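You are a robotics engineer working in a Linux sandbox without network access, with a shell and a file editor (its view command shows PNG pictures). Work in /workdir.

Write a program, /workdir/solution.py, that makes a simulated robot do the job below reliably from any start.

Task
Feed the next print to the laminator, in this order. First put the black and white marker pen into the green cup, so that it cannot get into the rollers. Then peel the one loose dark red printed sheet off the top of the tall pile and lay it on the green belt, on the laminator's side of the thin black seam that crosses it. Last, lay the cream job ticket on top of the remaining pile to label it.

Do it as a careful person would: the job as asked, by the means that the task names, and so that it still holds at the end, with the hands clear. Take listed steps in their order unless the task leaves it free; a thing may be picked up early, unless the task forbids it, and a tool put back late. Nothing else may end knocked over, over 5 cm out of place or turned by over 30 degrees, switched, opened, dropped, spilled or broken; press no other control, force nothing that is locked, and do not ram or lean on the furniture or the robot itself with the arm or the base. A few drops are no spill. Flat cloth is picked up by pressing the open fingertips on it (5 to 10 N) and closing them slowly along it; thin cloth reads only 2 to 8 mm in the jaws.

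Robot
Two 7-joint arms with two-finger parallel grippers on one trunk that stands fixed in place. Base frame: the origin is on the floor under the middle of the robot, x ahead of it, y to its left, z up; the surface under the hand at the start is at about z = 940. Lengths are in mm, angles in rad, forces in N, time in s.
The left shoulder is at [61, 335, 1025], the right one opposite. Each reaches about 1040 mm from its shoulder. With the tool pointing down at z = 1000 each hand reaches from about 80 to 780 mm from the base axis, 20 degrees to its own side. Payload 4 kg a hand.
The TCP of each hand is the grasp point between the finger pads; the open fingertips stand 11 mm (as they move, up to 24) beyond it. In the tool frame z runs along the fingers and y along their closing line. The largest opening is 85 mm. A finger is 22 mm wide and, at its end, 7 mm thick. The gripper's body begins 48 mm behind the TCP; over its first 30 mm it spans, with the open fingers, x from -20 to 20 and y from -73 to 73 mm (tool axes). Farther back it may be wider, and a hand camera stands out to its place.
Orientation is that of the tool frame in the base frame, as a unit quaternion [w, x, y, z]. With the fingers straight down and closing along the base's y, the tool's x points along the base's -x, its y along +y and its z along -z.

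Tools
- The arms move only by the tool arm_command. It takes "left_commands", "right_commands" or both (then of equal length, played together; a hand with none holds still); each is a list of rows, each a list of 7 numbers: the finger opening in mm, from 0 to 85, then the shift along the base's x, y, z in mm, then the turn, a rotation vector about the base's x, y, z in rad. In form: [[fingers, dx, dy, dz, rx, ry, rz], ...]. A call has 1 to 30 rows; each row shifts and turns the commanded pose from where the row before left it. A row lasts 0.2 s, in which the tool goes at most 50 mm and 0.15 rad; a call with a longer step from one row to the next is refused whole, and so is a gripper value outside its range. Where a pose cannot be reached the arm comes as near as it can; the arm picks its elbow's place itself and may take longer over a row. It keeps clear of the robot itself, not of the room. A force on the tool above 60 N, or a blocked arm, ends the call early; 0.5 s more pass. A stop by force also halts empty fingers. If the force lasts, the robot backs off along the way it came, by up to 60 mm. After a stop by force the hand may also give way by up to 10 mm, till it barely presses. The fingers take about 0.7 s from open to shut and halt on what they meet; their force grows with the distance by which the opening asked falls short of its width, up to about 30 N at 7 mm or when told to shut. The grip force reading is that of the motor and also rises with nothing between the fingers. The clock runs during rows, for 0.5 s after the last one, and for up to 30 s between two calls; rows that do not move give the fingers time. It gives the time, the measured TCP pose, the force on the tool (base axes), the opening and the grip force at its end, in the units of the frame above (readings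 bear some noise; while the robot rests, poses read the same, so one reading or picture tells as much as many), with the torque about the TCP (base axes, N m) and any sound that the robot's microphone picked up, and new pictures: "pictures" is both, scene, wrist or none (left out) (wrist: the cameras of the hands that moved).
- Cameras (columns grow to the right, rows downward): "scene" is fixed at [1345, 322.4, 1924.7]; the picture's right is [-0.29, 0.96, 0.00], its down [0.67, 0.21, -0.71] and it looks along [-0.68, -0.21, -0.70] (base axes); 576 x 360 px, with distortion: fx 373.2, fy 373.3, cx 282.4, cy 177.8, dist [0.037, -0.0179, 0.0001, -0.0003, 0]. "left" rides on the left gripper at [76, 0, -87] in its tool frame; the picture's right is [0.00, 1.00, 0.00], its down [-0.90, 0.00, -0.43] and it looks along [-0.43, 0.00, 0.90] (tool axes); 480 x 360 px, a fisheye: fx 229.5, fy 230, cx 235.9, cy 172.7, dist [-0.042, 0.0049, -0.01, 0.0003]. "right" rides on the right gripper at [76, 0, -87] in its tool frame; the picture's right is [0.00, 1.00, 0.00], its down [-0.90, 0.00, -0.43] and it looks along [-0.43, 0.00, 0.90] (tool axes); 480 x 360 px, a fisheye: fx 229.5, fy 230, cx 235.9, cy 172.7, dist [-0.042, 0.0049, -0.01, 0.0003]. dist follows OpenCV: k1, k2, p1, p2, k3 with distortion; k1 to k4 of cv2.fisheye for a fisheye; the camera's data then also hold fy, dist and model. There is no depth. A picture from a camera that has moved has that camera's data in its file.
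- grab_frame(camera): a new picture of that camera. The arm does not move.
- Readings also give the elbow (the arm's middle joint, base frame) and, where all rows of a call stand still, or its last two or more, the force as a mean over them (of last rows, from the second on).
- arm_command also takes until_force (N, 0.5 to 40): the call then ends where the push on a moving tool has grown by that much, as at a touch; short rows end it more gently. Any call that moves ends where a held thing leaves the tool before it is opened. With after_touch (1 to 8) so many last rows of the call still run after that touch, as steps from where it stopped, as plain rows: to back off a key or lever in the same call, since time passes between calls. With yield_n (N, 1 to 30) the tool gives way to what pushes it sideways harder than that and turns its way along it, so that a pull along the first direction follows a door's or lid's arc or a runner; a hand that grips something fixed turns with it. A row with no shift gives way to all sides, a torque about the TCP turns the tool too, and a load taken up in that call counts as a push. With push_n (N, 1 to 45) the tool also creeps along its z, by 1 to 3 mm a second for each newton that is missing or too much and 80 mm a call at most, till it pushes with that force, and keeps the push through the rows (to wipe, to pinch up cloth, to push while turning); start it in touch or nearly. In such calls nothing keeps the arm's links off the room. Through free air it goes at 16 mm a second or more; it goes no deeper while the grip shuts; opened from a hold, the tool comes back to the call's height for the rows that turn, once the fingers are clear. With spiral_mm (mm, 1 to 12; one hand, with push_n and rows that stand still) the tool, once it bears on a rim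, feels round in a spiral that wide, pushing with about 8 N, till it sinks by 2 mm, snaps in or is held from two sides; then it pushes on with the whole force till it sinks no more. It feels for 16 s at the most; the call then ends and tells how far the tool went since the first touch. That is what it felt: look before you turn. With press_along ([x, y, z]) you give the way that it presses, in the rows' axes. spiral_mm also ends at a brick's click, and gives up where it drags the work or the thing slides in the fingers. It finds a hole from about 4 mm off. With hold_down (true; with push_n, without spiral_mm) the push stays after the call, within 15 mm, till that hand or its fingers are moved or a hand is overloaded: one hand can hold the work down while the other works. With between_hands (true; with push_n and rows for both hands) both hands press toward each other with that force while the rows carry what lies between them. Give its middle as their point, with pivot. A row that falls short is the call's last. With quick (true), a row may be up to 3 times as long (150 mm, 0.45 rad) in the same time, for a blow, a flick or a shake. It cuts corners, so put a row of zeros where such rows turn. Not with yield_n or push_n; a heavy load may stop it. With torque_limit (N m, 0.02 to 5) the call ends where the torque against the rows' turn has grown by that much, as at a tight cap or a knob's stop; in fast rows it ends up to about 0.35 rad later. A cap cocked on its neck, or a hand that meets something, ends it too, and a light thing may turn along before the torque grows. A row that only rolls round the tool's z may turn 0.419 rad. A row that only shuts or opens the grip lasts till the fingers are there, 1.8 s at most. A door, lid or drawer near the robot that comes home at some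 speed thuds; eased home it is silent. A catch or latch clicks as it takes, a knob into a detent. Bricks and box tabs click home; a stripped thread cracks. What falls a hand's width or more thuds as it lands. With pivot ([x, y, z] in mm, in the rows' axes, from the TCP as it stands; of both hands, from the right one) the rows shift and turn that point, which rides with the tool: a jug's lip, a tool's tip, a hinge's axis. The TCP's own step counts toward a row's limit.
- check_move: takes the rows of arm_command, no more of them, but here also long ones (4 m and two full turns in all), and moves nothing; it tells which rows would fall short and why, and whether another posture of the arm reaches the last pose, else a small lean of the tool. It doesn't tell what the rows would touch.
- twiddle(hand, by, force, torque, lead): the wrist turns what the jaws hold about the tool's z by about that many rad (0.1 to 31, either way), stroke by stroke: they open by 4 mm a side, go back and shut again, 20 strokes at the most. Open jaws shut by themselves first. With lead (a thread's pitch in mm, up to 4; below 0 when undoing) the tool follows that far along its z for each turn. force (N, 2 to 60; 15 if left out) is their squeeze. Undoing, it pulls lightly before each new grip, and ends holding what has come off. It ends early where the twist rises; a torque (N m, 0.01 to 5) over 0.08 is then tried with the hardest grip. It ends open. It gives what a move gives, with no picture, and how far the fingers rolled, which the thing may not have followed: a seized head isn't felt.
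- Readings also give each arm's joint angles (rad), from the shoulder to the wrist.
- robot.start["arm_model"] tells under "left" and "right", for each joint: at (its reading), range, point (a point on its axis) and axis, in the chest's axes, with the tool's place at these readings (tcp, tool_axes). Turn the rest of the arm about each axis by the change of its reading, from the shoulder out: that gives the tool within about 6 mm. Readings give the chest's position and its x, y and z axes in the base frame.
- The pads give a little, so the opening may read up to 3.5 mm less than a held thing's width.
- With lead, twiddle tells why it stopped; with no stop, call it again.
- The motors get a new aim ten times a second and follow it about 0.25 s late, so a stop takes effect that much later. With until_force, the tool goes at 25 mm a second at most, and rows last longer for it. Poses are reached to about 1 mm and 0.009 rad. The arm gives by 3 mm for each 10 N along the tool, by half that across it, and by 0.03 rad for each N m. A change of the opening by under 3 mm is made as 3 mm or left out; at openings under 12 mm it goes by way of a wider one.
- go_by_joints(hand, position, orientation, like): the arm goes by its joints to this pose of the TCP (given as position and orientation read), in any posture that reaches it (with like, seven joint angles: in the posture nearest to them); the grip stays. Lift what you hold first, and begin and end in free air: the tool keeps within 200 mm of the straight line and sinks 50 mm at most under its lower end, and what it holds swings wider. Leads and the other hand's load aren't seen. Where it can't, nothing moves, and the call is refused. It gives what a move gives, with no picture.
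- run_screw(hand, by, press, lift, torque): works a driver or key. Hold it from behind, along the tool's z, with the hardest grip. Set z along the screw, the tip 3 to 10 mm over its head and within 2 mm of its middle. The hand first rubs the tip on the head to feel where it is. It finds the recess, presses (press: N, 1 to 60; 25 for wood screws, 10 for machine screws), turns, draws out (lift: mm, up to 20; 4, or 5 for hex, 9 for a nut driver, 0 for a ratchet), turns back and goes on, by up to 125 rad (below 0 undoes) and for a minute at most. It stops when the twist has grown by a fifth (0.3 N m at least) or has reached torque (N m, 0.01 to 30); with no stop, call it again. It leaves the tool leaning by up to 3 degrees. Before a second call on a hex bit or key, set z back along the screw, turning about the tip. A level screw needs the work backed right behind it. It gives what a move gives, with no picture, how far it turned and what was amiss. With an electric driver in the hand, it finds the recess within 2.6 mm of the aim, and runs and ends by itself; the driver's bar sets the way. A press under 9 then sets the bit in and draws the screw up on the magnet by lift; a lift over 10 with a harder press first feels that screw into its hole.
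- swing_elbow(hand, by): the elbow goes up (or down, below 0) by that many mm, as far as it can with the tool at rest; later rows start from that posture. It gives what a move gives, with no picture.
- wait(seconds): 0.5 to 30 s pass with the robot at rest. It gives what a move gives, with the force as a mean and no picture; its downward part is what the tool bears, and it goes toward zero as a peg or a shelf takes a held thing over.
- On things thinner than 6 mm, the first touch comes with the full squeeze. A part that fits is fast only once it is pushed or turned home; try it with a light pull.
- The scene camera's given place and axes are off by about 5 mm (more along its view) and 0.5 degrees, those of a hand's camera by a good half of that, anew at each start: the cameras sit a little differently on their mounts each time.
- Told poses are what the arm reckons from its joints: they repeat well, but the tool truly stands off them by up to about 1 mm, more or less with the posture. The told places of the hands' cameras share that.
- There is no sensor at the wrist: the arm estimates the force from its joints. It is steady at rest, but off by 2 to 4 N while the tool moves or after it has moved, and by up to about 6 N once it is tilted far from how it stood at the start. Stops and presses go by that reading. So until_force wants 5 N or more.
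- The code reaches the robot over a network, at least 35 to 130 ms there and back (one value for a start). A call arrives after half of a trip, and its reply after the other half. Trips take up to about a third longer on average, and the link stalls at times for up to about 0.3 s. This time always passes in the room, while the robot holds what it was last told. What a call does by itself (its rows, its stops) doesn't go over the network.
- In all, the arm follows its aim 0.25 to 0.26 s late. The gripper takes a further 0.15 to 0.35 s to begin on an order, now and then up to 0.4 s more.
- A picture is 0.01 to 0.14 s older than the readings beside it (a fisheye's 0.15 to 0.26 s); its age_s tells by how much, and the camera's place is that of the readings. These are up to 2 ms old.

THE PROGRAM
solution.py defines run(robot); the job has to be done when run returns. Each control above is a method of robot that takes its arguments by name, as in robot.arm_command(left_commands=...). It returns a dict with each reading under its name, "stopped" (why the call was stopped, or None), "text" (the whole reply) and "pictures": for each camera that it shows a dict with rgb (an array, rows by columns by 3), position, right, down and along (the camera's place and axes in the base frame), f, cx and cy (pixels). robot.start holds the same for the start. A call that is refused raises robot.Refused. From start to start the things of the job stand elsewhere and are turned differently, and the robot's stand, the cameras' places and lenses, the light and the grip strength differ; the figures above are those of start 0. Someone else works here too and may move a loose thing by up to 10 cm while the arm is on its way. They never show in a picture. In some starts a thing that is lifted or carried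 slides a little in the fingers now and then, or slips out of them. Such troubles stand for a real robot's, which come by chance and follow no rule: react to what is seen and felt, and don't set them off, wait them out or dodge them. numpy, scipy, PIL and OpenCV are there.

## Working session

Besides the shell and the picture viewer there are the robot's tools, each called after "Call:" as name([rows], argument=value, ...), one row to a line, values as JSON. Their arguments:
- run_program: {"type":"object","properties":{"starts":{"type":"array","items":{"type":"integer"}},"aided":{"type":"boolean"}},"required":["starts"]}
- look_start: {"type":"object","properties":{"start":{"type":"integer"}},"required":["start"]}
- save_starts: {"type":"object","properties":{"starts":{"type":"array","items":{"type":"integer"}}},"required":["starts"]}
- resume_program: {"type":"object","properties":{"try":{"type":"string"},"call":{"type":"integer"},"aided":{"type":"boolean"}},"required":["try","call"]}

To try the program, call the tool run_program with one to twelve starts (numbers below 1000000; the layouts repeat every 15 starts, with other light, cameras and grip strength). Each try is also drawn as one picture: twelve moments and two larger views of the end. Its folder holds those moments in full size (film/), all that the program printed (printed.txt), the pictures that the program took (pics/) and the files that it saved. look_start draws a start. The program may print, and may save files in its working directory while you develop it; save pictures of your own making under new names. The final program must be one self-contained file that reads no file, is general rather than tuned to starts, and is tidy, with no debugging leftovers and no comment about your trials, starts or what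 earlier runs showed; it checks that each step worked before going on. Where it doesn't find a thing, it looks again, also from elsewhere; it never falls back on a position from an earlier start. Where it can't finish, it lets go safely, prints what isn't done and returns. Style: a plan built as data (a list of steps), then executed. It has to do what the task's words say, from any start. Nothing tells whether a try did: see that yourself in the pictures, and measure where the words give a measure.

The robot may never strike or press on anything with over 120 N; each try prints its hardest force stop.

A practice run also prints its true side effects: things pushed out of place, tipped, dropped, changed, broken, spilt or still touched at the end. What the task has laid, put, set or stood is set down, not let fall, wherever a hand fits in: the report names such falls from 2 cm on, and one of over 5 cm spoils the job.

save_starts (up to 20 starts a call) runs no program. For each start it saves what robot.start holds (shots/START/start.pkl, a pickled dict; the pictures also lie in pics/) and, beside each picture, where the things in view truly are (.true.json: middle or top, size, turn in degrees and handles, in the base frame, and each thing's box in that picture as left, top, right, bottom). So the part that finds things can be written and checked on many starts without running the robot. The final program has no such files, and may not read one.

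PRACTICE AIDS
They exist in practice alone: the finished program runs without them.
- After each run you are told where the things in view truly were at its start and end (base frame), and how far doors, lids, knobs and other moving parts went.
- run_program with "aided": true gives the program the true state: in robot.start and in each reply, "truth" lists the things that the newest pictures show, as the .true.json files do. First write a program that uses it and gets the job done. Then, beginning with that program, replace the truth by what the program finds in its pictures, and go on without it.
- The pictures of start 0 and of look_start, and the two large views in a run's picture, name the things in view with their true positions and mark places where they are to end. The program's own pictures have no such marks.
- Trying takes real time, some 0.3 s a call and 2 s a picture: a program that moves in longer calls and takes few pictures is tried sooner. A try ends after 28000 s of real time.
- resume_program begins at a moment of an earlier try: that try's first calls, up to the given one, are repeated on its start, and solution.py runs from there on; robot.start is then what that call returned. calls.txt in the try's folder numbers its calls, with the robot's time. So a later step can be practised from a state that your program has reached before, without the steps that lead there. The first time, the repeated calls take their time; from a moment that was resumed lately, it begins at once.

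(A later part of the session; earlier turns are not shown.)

Call:
run_program(starts=[0,2,9,12], aided=true)

```text
start 0: the program ran to its end; ended at 170 s after 72 calls; force stops 0; side effects: none; picture: runs/006_start0/film.png
truly, at the start (base frame, mm): marker pen middle [593.0, -3.0, 949.0], turned 15.0 degrees; green plastic cup middle [465.0, -203.0, 1015.0], turned 24.0 degrees; printed sheet middle [576.0, 448.0, 1161.0], its own corners [[321.0, 640.0, 1161.0], [311.0, 270.0, 1160.0], [831.0, 256.0, 1160.0], [841.0, 626.0, 1161.0]], 100% lying open; feed belt top [710.0, 59.0, 940.0], turned -90.0 degrees; job ticket middle [300.0, -230.0, 940.0], its own corners [[232.0, -170.0, 940.0], [221.0, -274.0, 940.0], [368.0, -290.0, 940.0], [379.0, -186.0, 940.0]], 100% lying open; top print stack top [576.0, 448.0, 1160.0], turned -90.0 degrees; bottle cap middle [495.0, -335.0, 1168.0], turned -90.0 degrees; water bottle middle [495.0, -335.0, 1056.0], turned -90.0 degrees; stack of printed sheets middle [606.0, 444.0, 1113.0], turned -90.0 degrees; stack of printed sheets middle [609.0, 443.0, 1081.0], turned -90.0 degrees; stack of printed sheets middle [578.0, 448.0, 1144.0], turned -91.0 degrees; waste paper pad middle [582.0, 382.0, 953.0], turned -90.0 degrees; stack of printed sheets middle [608.0, 444.0, 1049.0], turned -90.0 degrees; waste paper pad middle [572.0, 406.0, 966.0], turned -91.0 degrees; stack of printed sheets middle [606.0, 443.0, 1017.0], turned -90.0 degrees; stack of printed sheets middle [604.0, 444.0, 986.0], turned -90.0 degrees
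truly, at the end (base frame, mm): marker pen middle [473.0, -193.0, 1011.0], turned -130.0 degrees; green plastic cup middle [465.0, -203.0, 1015.0], turned 23.0 degrees; printed sheet middle [703.0, 52.0, 940.0], its own corners [[435.0, 226.0, 940.0], [451.0, -144.0, 940.0], [971.0, -121.0, 940.0], [955.0, 249.0, 940.0]], 100% lying open; feed belt top [710.0, 59.0, 940.0], turned -90.0 degrees; job ticket middle [495.0, 388.0, 1160.0], its own corners [[404.0, 390.0, 1160.0], [464.0, 303.0, 1160.0], [586.0, 387.0, 1160.0], [527.0, 473.0, 1161.0]], 100% lying open; top print stack top [576.0, 448.0, 1160.0], turned -90.0 degrees; bottle cap middle [495.0, -335.0, 1168.0], turned -90.0 degrees; stack of printed sheets middle [578.0, 448.0, 1144.0], turned -91.0 degrees; emergency stop middle [282.0, 549.0, 969.0], slid to 0.0 (shut 0.0, open 7.0); water bottle middle [495.0, -335.0, 1056.0], turned -90.0 degrees; stack of printed sheets middle [606.0, 444.0, 1113.0], turned -90.0 degrees; paper slip middle [259.0, 388.0, 940.0], its own corners [[254.0, 408.0, 940.0], [254.0, 368.0, 940.0], [265.0, 368.0, 940.0], [265.0, 408.0, 940.0]], 100% lying open; stack of printed sheets middle [609.0, 443.0, 1081.0], turned -90.0 degrees; speed knob middle [286.0, 616.0, 950.0], turned to 0.0 degrees (shut -135.0, open 135.0); green start button middle [343.0, 616.0, 955.0], slid to -0.0 (shut 0.0, open 5.0); stack of printed sheets middle [608.0, 444.0, 1049.0], turned -90.0 degrees
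truly, parts that move: emergency stop slides from 0 (shut) to 7 (open) mm: 0 at the start, 0 to 0 on the way, 0 at the end; speed knob turns from -135 (shut) to 135 (open) degrees: 0 at the start, 0 to 0 on the way, 0 at the end; green start button slides from 0 (shut) to 5 (open) mm: -0 at the start, -0 to -0 on the way, -0 at the end; conveyor belt slides from -3 (shut) to 3 (open) mm: 0 at the start, 0 to 0 on the way, 0 at the end; spray bottle trigger turns from 0 (shut) to 20 (open) degrees: -0 at the start, -0 to -0 on the way, -0 at the end; pressure lever turns from 0 (shut) to 55 (open) degrees: -0 at the start, -0 to -0 on the way, -0 at the end
truth job ticket [180.0, -570.0, 940.0]   940.0 0.99
   #58 131.3 arm r p=[201.2, -568.6, 1030.2] F=[0.6, 1.7, 1.0] w=45.6 q=[1.0, 0.1, 2.3, 2.0, -0.1, 1.2, -1.4] clr=124   
   #59 132.1 arm r p=[201.3, -568.6, 1030.1] F=[0.7, 1.7, 0.9] w=45.6 q=[1.0, 0.1, 2.3, 2.0, -0.1, 1.2, -1.4] clr=124 {'pictures': 'wrist'}  
    find_ticket [12] (array([ 180., -570.,  940.]), 0.4)  0.0s
carry_ticket_to_pile
   #60 135.0 arm r p=[201.3, -568.6, 1030.2] F=[0.8, 1.5, 1.1] w=30.5 q=[1.0, 0.1, 2.3, 2.0, -0.1, 1.2, -1.4] clr=124   
   #61 138.0 go_ r p=[201.5, -541.8, 1038.0] F=[1.5, 1.6, 0.4] w=30.5 q=[0.7, -0.6, 1.8, 1.8, -0.0, 1.5, -0.8] clr=108 like0.01   
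   #62 141.4 go_ r p=[65.8, -610.4, 943.3] F=[-0.6, 0.7, -1.1] w=30.5 q=[0.3, -1.6, 1.7, 1.7, 0.2, 1.6, 0.1] clr=110 like0.01   
   #63 143.2 arm r p=[113.0, -581.3, 943.9] F=[-0.3, 0.1, -2.0] w=30.5 q=[0.3, -1.6, 1.7, 1.9, 0.2, 1.5, 0.1] clr=63   
   #64 144.9 arm r p=[112.9, -581.4, 943.9] F=[-0.4, 0.3, -1.9] w=1.7 q=[0.3, -1.6, 1.7, 1.9, 0.2, 1.5, 0.1] clr=64   
   #65 147.8 arm r p=[184.0, -582.5, 1053.0] F=[-0.3, 0.6, -0.2] w=1.7 q=[0.4, -1.1, 1.4, 1.9, 0.1, 1.3, -0.2] clr=103   
      truth job ticket [237.0, -578.0, 1011.0]   1069.0 0.78
   #66 154.8 arm r p=[351.9, 172.8, 1284.3] F=[0.9, 0.6, -2.7] w=1.7 q=[0.1, 0.2, -1.2, 1.4, 0.4, 0.8, -1.9] clr=92   
      truth job ticket [396.0, 201.0, 1241.0]   1301.0 0.77
   #67 157.2 arm r p=[431.7, 334.3, 1257.8] F=[0.8, 1.3, -1.1] w=1.7 q=[0.7, 0.6, -0.9, 0.9, 0.8, 0.9, -2.0] clr=82   
      truth job ticket [477.0, 366.0, 1217.0]   1273.0 0.82
   #68 159.4 arm r p=[444.2, 351.3, 1187.7] F=[1.0, 2.1, -1.5] w=1.7 q=[0.7, 0.7, -0.8, 1.1, 0.9, 0.7, -2.1] clr=11   
      truth job ticket [493.0, 391.0, 1167.0]   1201.0 1.0
   #69 161.0 arm r p=[444.2, 351.3, 1187.8] F=[1.1, 2.3, -1.7] w=18.5 q=[0.7, 0.7, -0.8, 1.1, 0.9, 0.7, -2.1] clr=12   
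      truth job ticket [493.0, 392.0, 1169.0]   1191.0 1.0
   #70 163.2 arm r p=[422.1, 314.8, 1255.9] F=[1.8, 0.3, -0.1] w=18.5 q=[0.6, 0.6, -0.9, 1.0, 0.8, 0.8, -2.0] clr=84   
      truth job ticket [495.0, 388.0, 1160.0]   1161.0 1.0
ticket_is_on_pile
   #71 168.7 arm r p=[220.5, -329.2, 1320.4] F=[-0.7, 1.9, -0.5] w=18.5 q=[0.1, -0.6, 0.1, 1.5, -0.0, 1.7, 0.1] clr=156   
   #72 169.5 arm l p=[280.4, 450.6, 1340.5] F=[1.1, -1.8, 0.4] w=70.3 q=[-0.5, -0.4, 0.3, 1.4, -0.4, 1.7, 0.7] clr=152 {'pictures': 'wrist'}  
    find_ticket [13] (array([ 495.2,  388.2, 1160. ]), 34.5)  0.0s
Done: lay the job ticket on the pile
wall 461 cpu 6

start 2: the program ran to its end; ended at 81 s after 41 calls; force stops 0; side effects: marker is still touched; picture: runs/006_start2/film.png
truly, at the start (base frame, mm): marker pen middle [668.0, 98.0, 949.0], turned -61.0 degrees; green plastic cup middle [528.0, -189.0, 1015.0], turned -85.0 degrees; printed sheet middle [576.0, 448.0, 1161.0], its own corners [[321.0, 640.0, 1161.0], [311.0, 270.0, 1160.0], [831.0, 255.0, 1160.0], [841.0, 625.0, 1161.0]], 100% lying open; feed belt top [710.0, 59.0, 940.0], turned -90.0 degrees; job ticket middle [300.0, -230.0, 940.0], its own corners [[232.0, -170.0, 940.0], [221.0, -274.0, 940.0], [368.0, -290.0, 940.0], [379.0, -186.0, 940.0]], 100% lying open; top print stack top [576.0, 448.0, 1160.0], turned -90.0 degrees; bottle cap middle [495.0, -335.0, 1168.0], turned -90.0 degrees; water bottle middle [495.0, -335.0, 1056.0], turned -90.0 degrees; stack of printed sheets middle [606.0, 444.0, 1113.0], turned -90.0 degrees; stack of printed sheets middle [609.0, 443.0, 1081.0], turned -90.0 degrees; stack of printed sheets middle [578.0, 448.0, 1144.0], turned -91.0 degrees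; waste paper pad middle [582.0, 382.0, 953.0], turned -90.0 degrees; stack of printed sheets middle [608.0, 444.0, 1049.0], turned -90.0 degrees; waste paper pad middle [572.0, 406.0, 966.0], turned -91.0 degrees; stack of printed sheets middle [606.0, 443.0, 1017.0], turned -90.0 degrees; stack of printed sheets middle [604.0, 444.0, 986.0], turned -90.0 degrees
truly, at the end (base frame, mm): marker pen middle [486.0, 33.0, 1016.0], turned -139.0 degrees; green plastic cup middle [528.0, -189.0, 1015.0], turned -85.0 degrees; printed sheet middle [576.0, 448.0, 1161.0], its own corners [[321.0, 640.0, 1161.0], [311.0, 270.0, 1160.0], [831.0, 255.0, 1160.0], [841.0, 625.0, 1161.0]], 100% lying open; feed belt top [710.0, 59.0, 940.0], turned -90.0 degrees; job ticket middle [300.0, -230.0, 940.0], its own corners [[232.0, -170.0, 940.0], [221.0, -274.0, 940.0], [368.0, -290.0, 940.0], [379.0, -186.0, 940.0]], 100% lying open; top print stack top [576.0, 448.0, 1160.0], turned -90.0 degrees; water bottle middle [495.0, -335.0, 1056.0], turned -90.0 degrees; stack of printed sheets middle [578.0, 448.0, 1144.0], turned -91.0 degrees; bottle cap middle [495.0, -335.0, 1168.0], turned -90.0 degrees; emergency stop middle [282.0, 549.0, 969.0], slid to 0.0 (shut 0.0, open 7.0); sponge middle [750.0, -240.0, 956.0]; stack of printed sheets middle [606.0, 444.0, 1113.0], turned -90.0 degrees; paper slip middle [259.0, 388.0, 940.0], its own corners [[254.0, 408.0, 940.0], [254.0, 368.0, 940.0], [265.0, 368.0, 940.0], [265.0, 408.0, 940.0]], 100% lying open; stack of printed sheets middle [609.0, 443.0, 1081.0], turned -90.0 degrees; waste paper pad middle [582.0, 382.0, 953.0], turned -90.0 degrees; stack of printed sheets middle [608.0, 444.0, 1049.0], turned -90.0 degrees
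truly, parts that move: emergency stop slides from 0 (shut) to 7 (open) mm: 0 at the start, 0 to 0 on the way, 0 at the end; speed knob turns from -135 (shut) to 135 (open) degrees: 0 at the start, 0 to 0 on the way, 0 at the end; green start button slides from 0 (shut) to 5 (open) mm: -0 at the start, -0 to -0 on the way, -0 at the end; conveyor belt slides from -3 (shut) to 3 (open) mm: 0 at the start, 0 to 0 on the way, 0 at the end
p=[484.5, 27.5, 967.8] F=[-0.8, 0.5, -0.9] w=40.3 q=[0.6, 0.6, 0.1, 1.3, -0.3, 1.4, -1.0] clr=60   
   #25 56.8 arm l p=[484.4, 28.4, 1035.4] F=[-0.7, 0.0, -0.8] w=40.3 q=[0.6, 0.6, 0.2, 1.1, -0.3, 1.6, -1.1] clr=99   
   #26 57.5 arm l p=[484.2, 28.3, 1034.8] F=[-0.7, 0.2, -0.8] w=40.3 q=[0.6, 0.6, 0.2, 1.1, -0.3, 1.6, -1.1] clr=99 {'pictures': 'wrist'}  
    find_pen [5] (array([485.,  32., 949.]), -140.0)  0.0s
   #27 59.9 go_ l p=[429.2, 219.2, 1253.9] F=[-0.3, -0.7, 0.9] w=40.3 q=[0.5, -0.0, 0.2, 1.2, 0.0, 1.6, -0.6] clr=130 like0.11   
   #28 62.4 go_ l p=[280.4, 450.4, 1339.6] F=[-0.3, -0.4, 1.1] w=40.3 q=[0.6, -0.6, 0.4, 1.4, 0.3, 1.6, -0.0] clr=150 like0.01   
take_pen
   #29 64.4 arm r p=[219.7, -330.2, 1320.2] F=[-0.1, -2.7, -0.4] w=40.3 q=[0.2, -0.6, 0.1, 1.5, 0.0, 1.7, 0.1] clr=156   
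   #30 67.9 go_ r p=[401.9, -84.6, 1200.2] F=[-0.4, -1.2, -0.1] w=40.3 q=[0.3, -0.3, -0.2, 1.9, -0.3, 0.8, 0.4] clr=149 like0.03   
   #31 71.3 go_ r p=[437.6, -7.6, 1023.0] F=[-0.3, -2.5, 1.7] w=40.3 q=[0.3, 0.1, -0.5, 2.3, -0.6, -0.1, 0.6] clr=83 like0.08   
   #32 72.0 arm r p=[437.7, -7.6, 1023.2] F=[-0.2, -2.3, 2.1] w=40.3 q=[0.3, 0.1, -0.5, 2.3, -0.6, -0.1, 0.6] clr=83 {'pictures': 'wrist'}  
    find_pen [6] (array([485.,  32., 949.]), -140.0)  0.0s
   #33 73.4 arm r p=[437.8, -7.9, 971.6] F=[1.0, -3.4, 1.5] w=40.3 q=[0.2, 0.3, -0.6, 2.3, -0.5, -0.3, 0.5] clr=44   
   #34 75.0 arm r p=[437.3, -8.2, 962.4] F=[0.3, -1.8, 1.5] w=40.3 q=[0.2, 0.3, -0.6, 2.4, -0.5, -0.4, 0.5] clr=34 {'until_force': 5} STOP 
   #35 76.0 arm r p=[437.3, -8.2, 965.3] F=[0.3, -3.0, -1.4] w=40.3 q=[0.2, 0.3, -0.6, 2.4, -0.5, -0.4, 0.5] clr=37   
   #36 77.7 arm r p=[437.3, -8.2, 965.3] F=[0.2, -2.0, -1.4] w=20.0 q=[0.2, 0.3, -0.6, 2.4, -0.5, -0.4, 0.5] clr=36   
   #37 79.3 arm r p=[437.8, -7.6, 1033.1] F=[2.1, -1.1, 0.2] w=20.0 q=[0.3, 0.1, -0.4, 2.2, -0.7, -0.1, 0.7] clr=88   
      truth marker pen [486.0, 33.0, 1016.0] -139.0 18  
stand_pen_in_cup
put the marker pen into the cup: go_by_joints was refused: it found no way there; nothing moved
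locate_pen
put the marker pen into the cup: go_by_joints was refused: it found no way there; nothing moved
locate_pen
put the marker pen into the cup: go_by_joints was refused: it found no way there; nothing moved
locate_pen
put the marker pen into the cup: go_by_joints was refused: it found no way there; nothing moved
Not done: put the marker pen into the cup; lay the printed sheet on the belt; lay the job ticket on the pile
wall 121 cpu 4

start 9: the program ran to its end; ended at 108 s after 60 calls; force stops 0; side effects: marker is still touched; picture: runs/006_start9/film.png
truly, at the start (base frame, mm): marker pen middle [692.0, -58.0, 949.0], turned 57.0 degrees; green plastic cup middle [668.0, -281.0, 1015.0], turned -97.0 degrees; printed sheet middle [626.0, 398.0, 1162.0], its own corners [[371.0, 590.0, 1163.0], [361.0, 220.0, 1162.0], [881.0, 206.0, 1162.0], [891.0, 576.0, 1163.0]], 100% lying open; feed belt top [760.0, 9.0, 940.0], turned -90.0 degrees; job ticket middle [350.0, -280.0, 940.0], its own corners [[282.0, -220.0, 940.0], [271.0, -324.0, 940.0], [418.0, -340.0, 940.0], [429.0, -236.0, 940.0]], 100% lying open; top print stack top [626.0, 398.0, 1160.0], turned -90.0 degrees; emergency stop middle [332.0, 499.0, 969.0], slid to 0.0 (shut 0.0, open 7.0); bottle cap middle [545.0, -385.0, 1168.0], turned -90.0 degrees; speed knob middle [336.0, 566.0, 950.0], turned to 0.0 degrees (shut -135.0, open 135.0); water bottle middle [545.0, -385.0, 1056.0], turned -90.0 degrees; green start button middle [393.0, 566.0, 955.0], slid to -0.0 (shut 0.0, open 5.0); red stop button middle [393.0, 509.0, 955.0], slid to -0.0 (shut 0.0, open 5.0); paper slip middle [309.0, 338.0, 940.0], its own corners [[304.0, 358.0, 940.0], [304.0,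 318.0, 940.0], [315.0, 318.0, 940.0], [315.0, 358.0, 940.0]], 100% lying open; flattened black plastic bag middle [572.0, -600.0, 943.0], its own corners [[457.0, -517.0, 940.0], [487.0, -710.0, 948.0], [688.0, -683.0, 940.0], [658.0, -490.0, 948.0]], 97% lying open; stack of printed sheets middle [628.0, 398.0, 1144.0], turned -91.0 degrees; stack of printed sheets middle [656.0, 394.0, 1113.0], turned -90.0 degrees
truly, at the end (base frame, mm): marker pen middle [672.0, 59.0, 1136.0], turned 33.0 degrees; green plastic cup middle [668.0, -281.0, 1015.0], turned -97.0 degrees; printed sheet middle [626.0, 398.0, 1162.0], its own corners [[371.0, 590.0, 1163.0], [361.0, 220.0, 1162.0], [881.0, 206.0, 1162.0], [891.0, 576.0, 1163.0]], 100% lying open; feed belt top [760.0, 9.0, 940.0], turned -90.0 degrees; job ticket middle [350.0, -280.0, 940.0], its own corners [[282.0, -220.0, 940.0], [271.0, -324.0, 940.0], [418.0, -340.0, 940.0], [429.0, -236.0, 940.0]], 100% lying open; top print stack top [626.0, 398.0, 1160.0], turned -90.0 degrees; waste paper pad middle [632.0, 332.0, 953.0], turned -90.0 degrees; stack of printed sheets middle [656.0, 394.0, 1113.0], turned -90.0 degrees; stack of printed sheets middle [628.0, 398.0, 1144.0], turned -91.0 degrees; stack of printed sheets middle [659.0, 393.0, 1081.0], turned -90.0 degrees; emergency stop middle [332.0, 499.0, 969.0], slid to 0.0 (shut 0.0, open 7.0); waste paper pad middle [622.0, 356.0, 966.0], turned -91.0 degrees; stack of printed sheets middle [658.0, 394.0, 1049.0], turned -90.0 degrees; stack of printed sheets middle [656.0, 393.0, 1017.0], turned -90.0 degrees; waste paper pad middle [599.0, 358.0, 942.0], turned -91.0 degrees; stack of printed sheets middle [654.0, 394.0, 986.0], turned -90.0 degrees
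truly, parts that move: emergency stop slides from 0 (shut) to 7 (open) mm: 0 at the start, 0 to 0 on the way, 0 at the end; speed knob turns from -135 (shut) to 135 (open) degrees: 0 at the start, 0 to 0 on the way, 0 at the end; green start button slides from 0 (shut) to 5 (open) mm: -0 at the start, -0 to -0 on the way, -0 at the end; red stop button slides from 0 (shut) to 5 (open) mm: -0 at the start, -0 to -0 on the way, -0 at the end; conveyor belt slides from -3 (shut) to 3 (open) mm: -0 at the start, -0 to -0 on the way, 0 at the end; spray bottle trigger turns from 0 (shut) to 20 (open) degrees: -0 at the start, -0 to -0 on the way, -0 at the end
arker pen [361.0, -200.0, 1139.0] 24.0 5  
   #47 91.2 arm r p=[306.0, -223.0, 1161.5] F=[1.4, -0.4, 1.6] w=16.8 q=[0.3, -0.7, -0.0, 2.2, -0.1, 0.9, 0.1] clr=162 {'pictures': 'wrist'}  
    find_pen [11] None  0.0s
    find_pen [9, 10, 11] None  0.0s
   #48 94.5 arm r p=[621.1, 27.7, 1161.2] F=[-1.0, 1.0, 1.4] w=16.8 q=[0.4, 0.3, -0.3, 1.4, 0.2, 0.6, -0.1] clr=149   
      truth marker pen [672.0, 60.0, 1139.0] 33.0 5  
   #49 95.2 arm r p=[621.1, 27.8, 1161.2] F=[-1.1, 0.9, 1.3] w=16.8 q=[0.4, 0.3, -0.3, 1.4, 0.2, 0.6, -0.1] clr=149 {'pictures': 'wrist'}  
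    find_pen [12] None  0.0s
    find_pen [9, 10, 11, 12] None  0.0s
    find_pen [9, 10, 11, 12, 13] None  0.0s
put the marker pen into the cup: the pen is not to be seen
locate_pen
   #50 97.3 arm r p=[466.7, -94.7, 1160.8] F=[0.5, 0.2, 0.6] w=16.8 q=[0.2, -0.1, -0.3, 1.9, -0.1, 0.6, 0.1] clr=175   
      truth marker pen [519.0, -65.0, 1138.0] 31.0 6  
   #51 98.1 arm r p=[466.8, -94.7, 1160.8] F=[1.0, 0.8, 1.4] w=16.8 q=[0.2, -0.1, -0.3, 1.9, -0.1, 0.6, 0.1] clr=176 {'pictures': 'wrist'}  
    find_pen [14] None  0.0s
    find_pen [14] None  0.0s
   #52 99.9 arm r p=[594.6, -191.6, 1161.2] F=[0.8, 0.4, 0.3] w=16.8 q=[0.1, 0.1, -0.2, 1.7, 0.0, 0.6, -0.0] clr=99   
      truth marker pen [652.0, -178.0, 1135.0] 15.0 10  
   #53 100.7 arm r p=[594.3, -191.3, 1161.6] F=[0.8, 0.4, 0.2] w=16.8 q=[0.1, 0.1, -0.2, 1.7, 0.0, 0.6, -0.0] clr=99 {'pictures': 'wrist'}  
    find_pen [15] None  0.0s
    find_pen [14, 15] None  0.0s
   #54 103.3 arm r p=[304.9, -224.4, 1161.8] F=[0.8, 0.0, 1.3] w=16.8 q=[0.2, -0.7, -0.0, 2.2, -0.2, 0.9, 0.2] clr=163   
      truth marker pen [360.0, -202.0, 1135.0] 23.0 10  
   #55 104.1 arm r p=[305.3, -224.4, 1161.9] F=[0.8, 0.0, 1.5] w=16.8 q=[0.2, -0.7, -0.0, 2.2, -0.2, 0.9, 0.2] clr=163 {'pictures': 'wrist'}  
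    find_pen [16] None  0.0s
    find_pen [14, 15, 16] None  0.0s
   #56 107.4 arm r p=[621.6, 27.9, 1161.4] F=[0.7, 0.7, 1.4] w=16.8 q=[0.3, 0.4, -0.4, 1.4, 0.3, 0.7, -0.2] clr=148   
      truth marker pen [672.0, 59.0, 1135.0] 33.0 10  
   #57 108.1 arm r p=[621.3, 27.5, 1161.8] F=[0.6, 0.7, 1.7] w=16.8 q=[0.3, 0.4, -0.4, 1.4, 0.3, 0.7, -0.2] clr=148 {'pictures': 'wrist'}  
    find_pen [17] None  0.0s
    find_pen [14, 15, 16, 17] None  0.0s
    find_pen [14, 15, 16, 17, 18] None  0.0s
put the marker pen into the cup: the pen is not to be seen
Not done: put the marker pen into the cup; lay the printed sheet on the belt; lay the job ticket on the pile
wall 184 cpu 4

start 12: the program ran to its end; ended at 164 s after 73 calls; force stops 0; side effects: none; picture: runs/006_start12/film.png
truly, at the start (base frame, mm): marker pen middle [460.0, 153.0, 949.0], turned 30.0 degrees; green plastic cup middle [493.0, -237.0, 1015.0], turned -38.0 degrees; printed sheet middle [576.0, 398.0, 1161.0], its own corners [[321.0, 590.0, 1161.0], [311.0, 220.0, 1160.0], [831.0, 206.0, 1160.0], [841.0, 576.0, 1161.0]], 100% lying open; feed belt top [710.0, 9.0, 940.0], turned -90.0 degrees; job ticket middle [300.0, -280.0, 940.0], its own corners [[232.0, -220.0, 940.0], [221.0, -324.0, 940.0], [368.0, -340.0, 940.0], [379.0, -236.0, 940.0]], 100% lying open; top print stack top [576.0, 398.0, 1160.0], turned -90.0 degrees; bottle cap middle [495.0, -385.0, 1168.0], turned -90.0 degrees; water bottle middle [495.0, -385.0, 1056.0], turned -90.0 degrees; emergency stop middle [282.0, 499.0, 969.0], slid to 0.0 (shut 0.0, open 7.0); speed knob middle [286.0, 566.0, 950.0], turned to 0.0 degrees (shut -135.0, open 135.0); green start button middle [343.0, 566.0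, 955.0], slid to -0.0 (shut 0.0, open 5.0); red stop button middle [343.0, 509.0, 955.0], slid to -0.0 (shut 0.0, open 5.0); paper slip middle [259.0, 338.0, 940.0], its own corners [[254.0, 358.0, 940.0], [254.0, 318.0, 940.0], [265.0, 318.0, 940.0], [265.0, 358.0, 940.0]], 100% lying open; stack of printed sheets middle [578.0, 398.0, 1144.0], turned -91.0 degrees; flattened black plastic bag middle [522.0, -600.0, 943.0], its own corners [[407.0, -517.0, 940.0], [437.0, -710.0, 948.0], [638.0, -683.0, 940.0], [608.0, -490.0, 948.0]], 97% lying open; stack of printed sheets middle [606.0, 394.0, 1113.0], turned -90.0 degrees
truly, at the end (base frame, mm): marker pen middle [500.0, -228.0, 1011.0], turned -136.0 degrees; green plastic cup middle [493.0, -237.0, 1015.0], turned -38.0 degrees; printed sheet middle [701.0, 1.0, 940.0], its own corners [[432.0, 173.0, 940.0], [450.0, -196.0, 940.0], [969.0, -172.0, 940.0], [952.0, 198.0, 940.0]], 100% lying open; feed belt top [710.0, 9.0, 940.0], turned -90.0 degrees; job ticket middle [499.0, 338.0, 1160.0], its own corners [[408.0, 344.0, 1160.0], [463.0, 254.0, 1160.0], [589.0, 332.0, 1160.0], [534.0, 421.0, 1161.0]], 100% lying open; top print stack top [576.0, 398.0, 1160.0], turned -90.0 degrees; bottle cap middle [495.0, -385.0, 1168.0], turned -90.0 degrees; stack of printed sheets middle [578.0, 398.0, 1144.0], turned -91.0 degrees; emergency stop middle [282.0, 499.0, 969.0], slid to 0.0 (shut 0.0, open 7.0); water bottle middle [495.0, -385.0, 1056.0], turned -90.0 degrees; stack of printed sheets middle [606.0, 394.0, 1113.0], turned -90.0 degrees; speed knob middle [286.0, 566.0, 950.0], turned to 0.0 degrees (shut -135.0, open 135.0); green start button middle [343.0, 566.0, 955.0], slid to -0.0 (shut 0.0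, open 5.0); paper slip middle [259.0, 338.0, 940.0], its own corners [[254.0, 358.0, 940.0], [254.0, 318.0, 940.0], [265.0, 318.0, 940.0], [265.0, 358.0, 940.0]], 100% lying open; stack of printed sheets middle [609.0, 393.0, 1081.0], turned -90.0 degrees; stack of printed sheets middle [608.0, 394.0, 1049.0], turned -90.0 degrees
truly, parts that move: emergency stop slides from 0 (shut) to 7 (open) mm: 0 at the start, 0 to 0 on the way, 0 at the end; speed knob turns from -135 (shut) to 135 (open) degrees: 0 at the start, 0 to 0 on the way, 0 at the end; green start button slides from 0 (shut) to 5 (open) mm: -0 at the start, -0 to -0 on the way, -0 at the end; red stop button slides from 0 (shut) to 5 (open) mm: -0 at the start, -0 to -0 on the way, -0 at the end; conveyor belt slides from -3 (shut) to 3 (open) mm: 0 at the start, 0 to 0 on the way, 0 at the end; spray bottle trigger turns from 0 (shut) to 20 (open) degrees: -0 at the start, -0 to -0 on the way, -0 at the end; pressure lever turns from 0 (shut) to 55 (open) degrees: -0 at the start, -0 to -0 on the way, -0 at the end
icket [181.0, -566.0, 940.0]   940.0 1.0
   #59 129.4 arm r p=[200.5, -568.6, 1030.0] F=[-0.6, 0.3, -0.9] w=44.7 q=[0.0, -0.1, 1.0, 2.0, 0.1, 1.2, 1.2] clr=124   
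   #60 130.1 arm r p=[200.6, -568.6, 1029.9] F=[-0.6, 0.5, -1.0] w=44.7 q=[0.0, -0.1, 1.0, 2.0, 0.1, 1.2, 1.2] clr=124 {'pictures': 'wrist'}  
    find_ticket [12] (array([ 181., -566.,  940.]), 0.4)  0.0s
carry_ticket_to_pile
   #61 133.0 arm r p=[200.7, -568.5, 1030.0] F=[-0.5, 0.7, -1.0] w=29.9 q=[0.0, -0.1, 1.0, 2.0, 0.1, 1.2, 1.2] clr=124   
   #62 135.6 go_ r p=[106.9, -605.8, 1061.6] F=[-1.7, 0.9, 0.5] w=29.9 q=[0.2, -0.8, 1.4, 1.8, 0.1, 1.4, 0.8] clr=156 like0.01   
   #63 138.0 go_ r p=[65.5, -605.4, 943.6] F=[-3.5, 3.3, 3.9] w=29.9 q=[0.4, -1.4, 1.9, 1.7, 0.1, 1.6, 0.3] clr=110 like0.02   
   #64 139.7 arm r p=[113.1, -578.1, 942.9] F=[-3.9, 4.6, 1.7] w=29.9 q=[0.4, -1.4, 1.9, 1.9, 0.1, 1.4, 0.3] clr=63   
   #65 141.4 arm r p=[113.1, -578.1, 943.0] F=[-3.8, 4.4, 1.9] w=1.7 q=[0.4, -1.4, 1.9, 1.9, 0.1, 1.4, 0.3] clr=63   
   #66 144.0 arm r p=[184.0, -579.5, 1053.9] F=[-2.8, 2.7, -0.5] w=1.7 q=[0.4, -0.9, 1.6, 1.9, -0.1, 1.3, 0.1] clr=104   
      truth job ticket [238.0, -576.0, 1011.0]   1070.0 0.78
   #67 150.7 arm r p=[360.0, 146.5, 1287.5] F=[-3.2, 1.2, 1.0] w=1.7 q=[-0.8, -0.2, -1.5, 1.5, -0.5, 0.8, -1.2] clr=96   
      truth job ticket [406.0, 173.0, 1243.0]   1303.0 0.77
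   #68 152.8 arm r p=[432.2, 283.6, 1258.0] F=[-2.1, 1.6, 0.8] w=1.7 q=[-1.6, -0.6, -2.0, 1.1, -1.0, 0.9, -1.0] clr=20   
      truth job ticket [479.0, 313.0, 1217.0]   1273.0 0.83
   #69 155.0 arm r p=[443.6, 302.1, 1187.9] F=[-1.5, 2.0, 1.4] w=1.7 q=[-1.6, -0.6, -2.0, 1.3, -1.1, 0.8, -0.9] clr=5   
      truth job ticket [495.0, 339.0, 1167.0]   1201.0 1.0
   #70 156.5 arm r p=[443.3, 302.0, 1188.0] F=[-1.6, 1.5, 1.3] w=18.3 q=[-1.6, -0.6, -2.0, 1.3, -1.1, 0.7, -0.9] clr=5   
      truth job ticket [496.0, 341.0, 1168.0]   1189.0 1.0
   #71 158.7 arm r p=[421.5, 266.0, 1255.9] F=[-0.9, 2.4, 1.3] w=18.3 q=[-1.5, -0.5, -1.9, 1.2, -1.0, 0.9, -1.0] clr=33   
      truth job ticket [499.0, 338.0, 1160.0]   1161.0 1.0
ticket_is_on_pile
   #72 163.4 arm r p=[220.5, -331.3, 1321.3] F=[-0.6, 2.3, -0.1] w=18.3 q=[0.0, -0.6, 0.1, 1.5, -0.1, 1.7, 0.2] clr=157   
   #73 164.2 arm l p=[279.9, 449.4, 1339.7] F=[-0.6, -1.0, -3.7] w=70.5 q=[0.4, -0.6, 0.4, 1.4, 0.2, 1.6, 0.1] clr=153 {'pictures': 'wrist'}  
    find_ticket [13] (array([ 498.5,  337.8, 1160. ]), 31.8)  0.0s
Done: lay the job ticket on the pile
wall 448 cpu 6
```

```bash
cd /workdir && sed -n '/^bring_pen/,/^put the marker/p' runs/006_start9/printed.txt | cut -c1-210 | head -50; echo ------; tail -n 8 runs/006_start2/calls.txt | cut -c1-330; echo -----; sed -n '/^take_pen/,/^Done/p' runs/006_start0/printed.txt | cut -c1-200
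```

```text
bring_pen_into_reach
   #11 25.9 arm r p=[350.0, -170.3, 1289.9] F=[-1.0, -0.6, 0.0] w=39.6 q=[0.1, -0.3, -0.3, 1.5, 0.0, 1.4, -0.2] clr=98   
   #12 29.9 go_ r p=[556.5, -134.5, 1216.6] F=[-0.6, 0.0, 2.0] w=39.6 q=[0.3, 0.3, 0.2, 1.1, -0.4, 1.4, -1.2] clr=153 like0.03   
   #13 33.6 go_ r p=[694.4, -53.7, 1024.7] F=[0.5, 0.6, 2.2] w=39.6 q=[0.6, 0.9, 0.7, 0.7, -0.8, 1.5, -2.3] clr=85 like0.01   
   #14 34.4 arm r p=[694.4, -54.0, 1024.8] F=[0.4, 0.4, 2.1] w=39.6 q=[0.6, 0.9, 0.7, 0.7, -0.8, 1.5, -2.3] clr=84 {'pictures': 'wrist'}  
    find_pen [4] (array([692., -58., 949.]), 57.0)  0.0s
   #15 35.8 arm r p=[694.2, -54.0, 974.0] F=[0.5, -0.6, 2.3] w=39.6 q=[0.6, 0.9, 0.7, 0.8, -0.8, 1.4, -2.2] clr=65   
   #16 37.1 arm r p=[695.1, -54.3, 964.2] F=[0.2, 0.2, 6.9] w=39.9 q=[0.6, 0.9, 0.7, 0.9, -0.8, 1.4, -2.2] clr=56 {'until_force': 5}  
put the marker pen into the cup: no surface was felt
bring_pen_into_reach
   #19 42.6 arm r p=[694.9, -53.8, 1024.9] F=[0.6, -0.6, 2.8] w=39.6 q=[0.6, 0.9, 0.7, 0.7, -0.7, 1.5, -2.3] clr=84   
   #20 43.4 arm r p=[694.7, -53.8, 1025.3] F=[0.5, -0.9, 2.8] w=39.6 q=[0.6, 0.9, 0.7, 0.7, -0.7, 1.5, -2.3] clr=85 {'pictures': 'wrist'}  
    find_pen [6] (array([692., -58., 949.]), 57.0)  0.0s
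   #21 44.7 arm r p=[694.5, -53.5, 973.5] F=[0.0, -1.2, 2.4] w=39.6 q=[0.6, 0.9, 0.7, 0.9, -0.7, 1.4, -2.2] clr=66   
   #22 46.4 arm r p=[694.3, -53.9, 964.3] F=[0.7, -0.6, 2.9] w=39.9 q=[0.6, 0.9, 0.7, 0.9, -0.7, 1.4, -2.2] clr=56 {'until_force': 5} STOP 
   #23 47.3 arm r p=[694.5, -54.4, 967.5] F=[0.8, -0.5, 1.1] w=39.6 q=[0.6, 0.9, 0.7, 0.9, -0.7, 1.4, -2.2] clr=59   
   #24 49.1 arm r p=[694.5, -54.4, 967.4] F=[0.8, -0.6, 1.2] w=16.8 q=[0.6, 0.9, 0.7, 0.9, -0.7, 1.4, -2.2] clr=59   
   #25 50.6 arm r p=[694.4, -54.0, 1034.6] F=[0.5, 0.4, 1.4] w=16.8 q=[0.5, 0.9, 0.7, 0.6, -0.7, 1.6, -2.3] clr=85   
      truth marker pen [693.0, -58.0, 1016.0] 57.0 3  
   #26 52.8 arm r p=[540.9, -16.4, 1034.8] F=[1.0, -1.7, -0.1] w=16.8 q=[1.1, 0.6, 0.9, 1.4, -0.5, 1.2, -2.7] clr=119   
      truth marker pen [538.0, -20.0, 1015.0] 33.0 3  
   #27 54.1 arm r p=[542.5, -16.1, 978.4] F=[0.2, 0.7, 1.9] w=16.8 q=[1.1, 0.6, 0.9, 1.5, -0.6, 1.1, -2.7] clr=70   
      truth marker pen [540.0, -19.0, 959.0] 33.0 3  
   #28 55.9 arm r p=[543.6, -16.6, 967.5] F=[-0.2, -0.2, 2.3] w=16.8 q=[1.1, 0.6, 0.9, 1.5, -0.6, 1.0, -2.7] clr=59 {'until_force': 5} STOP 
      truth marker pen [541.0, -20.0, 949.0] 33.0 2  
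   #29 57.4 arm r p=[542.1, -16.6, 967.8] F=[-0.4, 0.4, 1.7] w=40.3 q=[1.1, 0.6, 0.9, 1.5, -0.6, 1.0, -2.7] clr=60   
      truth marker pen [539.0, -19.0, 949.0] 33.0 0  
   #30 58.6 arm r p=[542.2, -16.5, 1034.7] F=[-0.2, 0.8, 1.2] w=40.3 q=[1.1, 0.6, 0.9, 1.4, -0.5, 1.2, -2.7] clr=122   
   #31 59.4 arm r p=[542.2, -16.4, 1034.7] F=[-0.3, 0.9, 1.3] w=40.3 q=[1.1, 0.6, 0.9, 1.4, -0.5, 1.2, -2.7] clr=122 {'pictures': 'wrist'}  
    find_pen [7] (array([539., -19., 949.]), 33.0)  0.0s
take_pen
   #32 62.5 go_ r p=[595.8, -146.2, 1032.1] F=[-1.1, 0.4, 0.5] w=40.3 q=[0.8, 0.4, 0.4, 1.5, 0.2, 0.9, -2.5] clr=84 like0.01   
   #33 65.4 go_ r p=[632.7, -116.3, 1115.9] F=[-0.1, -0.3, 0.9] w=40.3 q=[0.5, 0.2, -0.0, 1.7, 0.9, 0.5, -2.3] clr=124 like0.02   
   #34 69.2 go_ r p=[487.1, -52.9, 1022.7] F=[0.7, 0.9, 2.4] w=40.3 q=[-0.2, 0.2, -0.9, 2.2, 2.0, 0.2, -1.9] clr=95 like0.03   
   #35 69.9 arm r p=[487.4, -52.9, 1022.8] F=[0.7, 0.9, 2.4] w=40.3 q=[-0.2, 0.2, -0.9, 2.2, 2.0, 0.2, -1.9] clr=94 {'pictures': 'wrist'}  
    find_pen [8] (array([539., -19., 949.]), 33.0)  0.0s
   #36 71.3 arm r p=[486.8, -52.0, 972.2] F=[1.5, 0.8, 2.5] w=40.3 q=[-0.2, 0.4, -1.1, 2.3, 2.3, 0.5, -2.1] clr=44   
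   #37 72.8 arm r p=[486.0, -53.0, 962.5] F=[-0.5, 0.4, 3.1] w=40.3 q=[-0.2, 0.5, -1.1, 2.3, 2.3, 0.6, -2.2] clr=34 {'until_force': 5} STOP 
   #38 73.8 arm r p=[487.2, -53.1, 965.7] F=[-0.3, 0.2, 1.6] w=40.3 q=[-0.3, 0.5, -1.1, 2.3, 2.3, 0.5, -2.1] clr=38   
   #39 75.6 arm r p=[487.3, -53.2, 965.9] F=[-0.3, 0.0, 1.8] w=16.8 q=[-0.3, 0.5, -1.1, 2.3, 2.3, 0.5, -2.1] clr=38   
   #40 77.2 arm r p=[487.7, -52.8, 1033.0] F=[1.2, 0.2, 0.1] w=16.8 q=[-0.1, 0.2, -0.8, 2.2, 1.8, 0.1, -1.7] clr=105   
      truth marker pen [540.0, -20.0, 1015.0] 34.0 1  
stand_pen_in_cup
put the marker pen into the cup: go_by_joints was refused: it found no way there; nothing moved
------
30 67.9 s go_by_joints
31 71.3 s go_by_joints
32 72.0 s arm_command
33 73.4 s arm_command
34 75.0 s arm_command
35 76.0 s arm_command
36 77.7 s arm_command
37 79.3 s arm_command
-----
take_pen
   #11 26.9 arm r p=[349.3, -169.7, 1290.1] F=[-0.2, 2.1, 0.2] w=40.3 q=[0.1, -0.3, -0.3, 1.5, 0.0, 1.4, -0.2] clr=96   
   #12 30.2 arm r p=[533.0, -18.3, 1022.3] F=[-0.8, 1.7, 0.4] w=40.3 q=[0.5, 0.3, -0.3, 2.0, 1.5, 0.5, -1.8] clr=59   
   #13 31.0 arm r p=[533.2, -18.7, 1022.7] F=[-0.7, 1.6, 0.5] w=40.3 q=[0.5, 0.3, -0.3, 2.0, 1.5, 0.5, -1.8] clr=59 {'pictures': 'wrist'}  
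    find_pen [4] (array([593.,  -3., 949.]), 15.0)  0.0s
   #14 32.4 arm r p=[532.8, -19.4, 971.5] F=[0.1, 0.5, -1.5] w=40.3 q=[0.5, 0.4, -0.3, 2.1, 1.8, 0.5, -2.2] clr=43   
   #15 34.0 arm r p=[533.1, -18.9, 962.7] F=[-0.2, 2.0, -0.3] w=40.3 q=[0.5, 0.4, -0.3, 2.1, 1.9, 0.6, -2.2] clr=34 {'until_force': 5} STOP 
   #16 35.0 arm r p=[533.0, -19.1, 966.0] F=[-0.5, 2.4, -0.9] w=40.3 q=[0.5, 0.4, -0.3, 2.1, 1.9, 0.5, -2.2] clr=38   
   #17 36.8 arm r p=[532.9, -18.9, 966.0] F=[-1.2, 2.1, 0.1] w=16.8 q=[0.5, 0.4, -0.3, 2.1, 1.9, 0.6, -2.2] clr=38   
   #18 38.4 arm r p=[533.6, -18.9, 1033.4] F=[-1.1, 1.9, -1.2] w=16.8 q=[0.5, 0.3, -0.3, 2.0, 1.4, 0.5, -1.7] clr=67   
      truth marker pen [594.0, -3.0, 1017.0] 16.0 1  
stand_pen_in_cup
   #19 43.2 go_ r p=[571.5, -191.4, 1190.8] F=[-0.3, 2.7, -0.5] w=16.8 q=[0.4, 0.1, -0.2, 1.6, 0.7, 1.0, -2.0] clr=98 like0.05   
      truth marker pen [617.0, -225.0, 1158.0] -45.0 41  
   #20 46.2 go_ r p=[448.4, -179.0, 1329.8] F=[0.7, 1.8, -0.6] w=16.8 q=[0.2, -0.1, -0.1, 1.1, -0.1, 1.5, -2.3] clr=143 like0.08   
      truth marker pen [470.0, -189.0, 1269.0] -58.0 78  
   #21 47.8 go_ r p=[470.6, -196.9, 1244.9] F=[-0.3, 2.4, 0.0] w=16.8 q=[0.1, 0.0, 0.0, 1.3, -0.4, 1.4, -2.4] clr=124 like0.02   
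      truth marker pen [475.0, -191.0, 1180.0] -131.0 82  
   #22 48.6 arm r p=[470.6, -196.9, 1245.4] F=[-0.2, 2.2, 0.1] w=16.8 q=[0.1, 0.0, 0.0, 1.3, -0.3, 1.4, -2.4] clr=123 {'pictures': 'wrist'}  
    find_cup [5] (array([ 465., -203.,  940.]), 24.0)  0.0s
   #23 50.9 arm r p=[466.7, -199.6, 1130.5] F=[2.6, 0.8, 0.0] w=16.8 q=[0.1, -0.0, -0.0, 1.7, -0.4, 1.1, -2.3] clr=41   
      truth marker pen [470.0, -194.0, 1066.0] -130.0 81  
   #24 53.5 arm r p=[463.4, -205.0, 1081.8] F=[1.9, 1.9, -1.4] w=16.8 q=[0.1, 0.0, 0.0, 1.9, -0.4, 0.9, -2.2] clr=18 {'until_force': 5}  
      truth marker pen [468.0, -199.0, 1017.0] -132.0 82  
   #25 55.1 arm r p=[463.4, -205.1, 1082.0] F=[2.0, 2.0, -1.3] w=29.7 q=[0.1, 0.0, 0.0, 1.9, -0.4, 0.9, -2.2] clr=18   
      truth marker pen [473.0, -193.0, 1011.0] -130.0 77  
   #26 56.9 arm r p=[463.7, -204.0, 1153.3] F=[0.4, 2.1, -0.5] w=29.7 q=[0.1, -0.0, 0.0, 1.7, -0.4, 1.2, -2.3] clr=47   
pen_is_in_cup
   #27 58.9 arm r p=[442.7, -162.8, 1224.2] F=[1.4, 1.6, -0.2] w=29.7 q=[0.4, 0.2, -0.2, 1.1, 0.3, 1.7, -2.5] clr=134   
   #28 59.6 arm r p=[442.7, -163.0, 1224.1] F=[1.5, 1.5, -0.4] w=29.7 q=[0.4, 0.2, -0.2, 1.1, 0.3, 1.7, -2.5] clr=134 {'pictures': 'wrist'}  
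    find_cup [6] (array([ 465., -203.,  940.]), 23.0)  0.0s
    cup_holds_pen [6] True  0.0s
Done: put the marker pen into the cup
```

```bash
cd /workdir && sed -n '/^slide_sheet/,/^Done/p' runs/006_start0/printed.txt | cut -c1-200; ls runs/006_start0 runs/006_start0/pics | head -70 | tr '\n' ' '
```

```text
slide_sheet_over_edge
   #29 61.3 arm l p=[279.9, 450.1, 1339.6] F=[-0.5, -1.8, -0.7] w=70.3 q=[-0.6, -0.4, 0.3, 1.4, -0.4, 1.7, 0.8] clr=152   
   #30 63.6 arm l p=[472.9, 452.6, 1248.1] F=[-0.2, -2.1, 1.1] w=70.3 q=[-0.5, 0.1, -0.3, 1.1, 0.0, 1.6, -0.0] clr=120   
   #31 64.4 arm l p=[472.7, 453.1, 1248.1] F=[0.0, -1.9, 0.9] w=70.3 q=[-0.5, 0.1, -0.3, 1.1, 0.0, 1.6, -0.0] clr=120 {'pictures': 'wrist'}  
    find_sheet [7] (array([ 576.,  448., 1160.]), -1.5)  0.0s
   #32 65.8 arm l p=[471.1, 452.1, 1190.4] F=[1.9, -1.2, 1.3] w=70.3 q=[-0.5, 0.1, -0.3, 1.3, 0.0, 1.5, -0.0] clr=62   
   #33 67.5 arm l p=[472.5, 452.3, 1179.5] F=[1.4, -0.6, 1.3] w=70.3 q=[-0.5, 0.1, -0.3, 1.4, 0.0, 1.4, -0.0] clr=52 {'until_force': 5} STOP 
   #34 69.5 arm l p=[470.3, 405.1, 1179.4] F=[1.1, -0.6, 5.1] w=70.8 q=[-0.4, 0.1, -0.3, 1.4, 0.1, 1.4, -0.1] clr=51 {'push_n': 6}  
      truth printed sheet [574.0, 400.0, 1160.0]   1161.0 1.0
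   #35 70.7 arm l p=[471.1, 404.7, 1244.9] F=[0.6, -1.6, 1.0] w=70.3 q=[-0.4, 0.1, -0.3, 1.1, 0.1, 1.6, -0.1] clr=117   
   #36 72.9 arm l p=[280.4, 450.6, 1340.5] F=[0.9, -1.9, 0.6] w=70.3 q=[-0.5, -0.4, 0.3, 1.4, -0.4, 1.7, 0.7] clr=152   
   #37 73.7 arm l p=[280.5, 450.5, 1340.5] F=[0.8, -2.0, 0.6] w=70.3 q=[-0.5, -0.4, 0.3, 1.4, -0.4, 1.7, 0.7] clr=152 {'pictures': 'wrist'}  
    find_sheet [8] (array([ 573.8,  400. , 1160. ]), -2.0)  0.0s
peel_sheet_onto_belt
   #38 79.5 go_ r p=[390.9, 68.9, 1137.1] F=[0.5, -0.2, -1.2] w=29.7 q=[0.5, 0.4, 0.0, 1.3, -0.8, 1.5, -1.0] clr=121 like0.04   
   #39 84.6 go_ r p=[565.9, 174.6, 1160.3] F=[0.9, 0.7, -3.4] w=29.7 q=[0.6, 0.7, 0.4, 1.4, -1.9, 1.4, 0.5] clr=62 like0.03   
   #40 86.4 arm r p=[567.2, 227.9, 1159.1] F=[-0.3, -1.6, -1.6] w=29.7 q=[0.7, 0.7, 0.4, 1.4, -1.9, 1.3, 0.5] clr=66   
   #41 88.2 arm r p=[567.2, 227.8, 1159.3] F=[-0.2, -1.5, -1.3] w=1.7 q=[0.7, 0.7, 0.4, 1.4, -1.9, 1.3, 0.5] clr=66   
   #42 94.9 arm r p=[690.4, -60.9, 1068.0] F=[1.1, 0.2, -1.6] w=1.7 q=[0.2, 0.9, 0.6, 0.9, -1.5, 1.7, 0.2] clr=41   
      truth printed sheet [689.0, 82.0, 981.0]   1076.0 0.94
   #43 97.1 arm r p=[709.5, -107.8, 984.5] F=[1.3, 0.7, -1.2] w=1.7 q=[0.3, 1.0, 0.7, 0.8, -1.3, 1.7, 0.3] clr=12   
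      truth printed sheet [703.0, 52.0, 947.0]   994.0 1.0
   #44 98.7 arm r p=[709.5, -107.8, 984.6] F=[1.4, 0.7, -1.3] w=18.5 q=[0.3, 1.0, 0.7, 0.8, -1.3, 1.7, 0.3] clr=13   
   #45 100.7 arm r p=[700.0, -123.8, 1045.9] F=[3.2, 0.0, -0.1] w=18.5 q=[0.2, 0.9, 0.7, 0.8, -1.3, 1.7, 0.2] clr=50   
      truth printed sheet [703.0, 52.0, 940.0]   940.0 1.0
sheet_is_on_belt
   #46 103.6 arm r p=[506.2, -35.3, 1285.5] F=[1.1, 2.1, -1.5] w=18.5 q=[1.3, 0.3, 1.1, 1.0, -0.4, 1.5, 0.3] clr=132   
   #47 104.4 arm r p=[506.1, -35.2, 1285.6] F=[1.4, 2.4, -0.7] w=18.5 q=[1.3, 0.3, 1.1, 1.0, -0.4, 1.5, 0.3] clr=132 {'pictures': 'wrist'}  
    find_sheet [9] (array([703. ,  52.5, 940. ]), 2.5)  0.0s
Done: lay the printed sheet on the belt
runs/006_start0: calls.txt film film.png pics printed.txt solution.py  runs/006_start0/pics: 000_left.json 000_left.png 000_right.json 000_right.png 000_scene.json 000_scene.png 005_right.json 005_right.png 008_left.json 008_left.png 010_left.json 010_left.png 013_right.json 013_right.png 017_right.json 017_right.png 028_right.json 028_right.png 036_right.json 036_right.png 040_left.json 040_left.png 048_left.json 048_left.png 062_right.json 062_right.png 065_right.json 065_right.png 070_right.json 070_right.png 078_right.json 078_right.png 095_left.json 095_left.png 
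```

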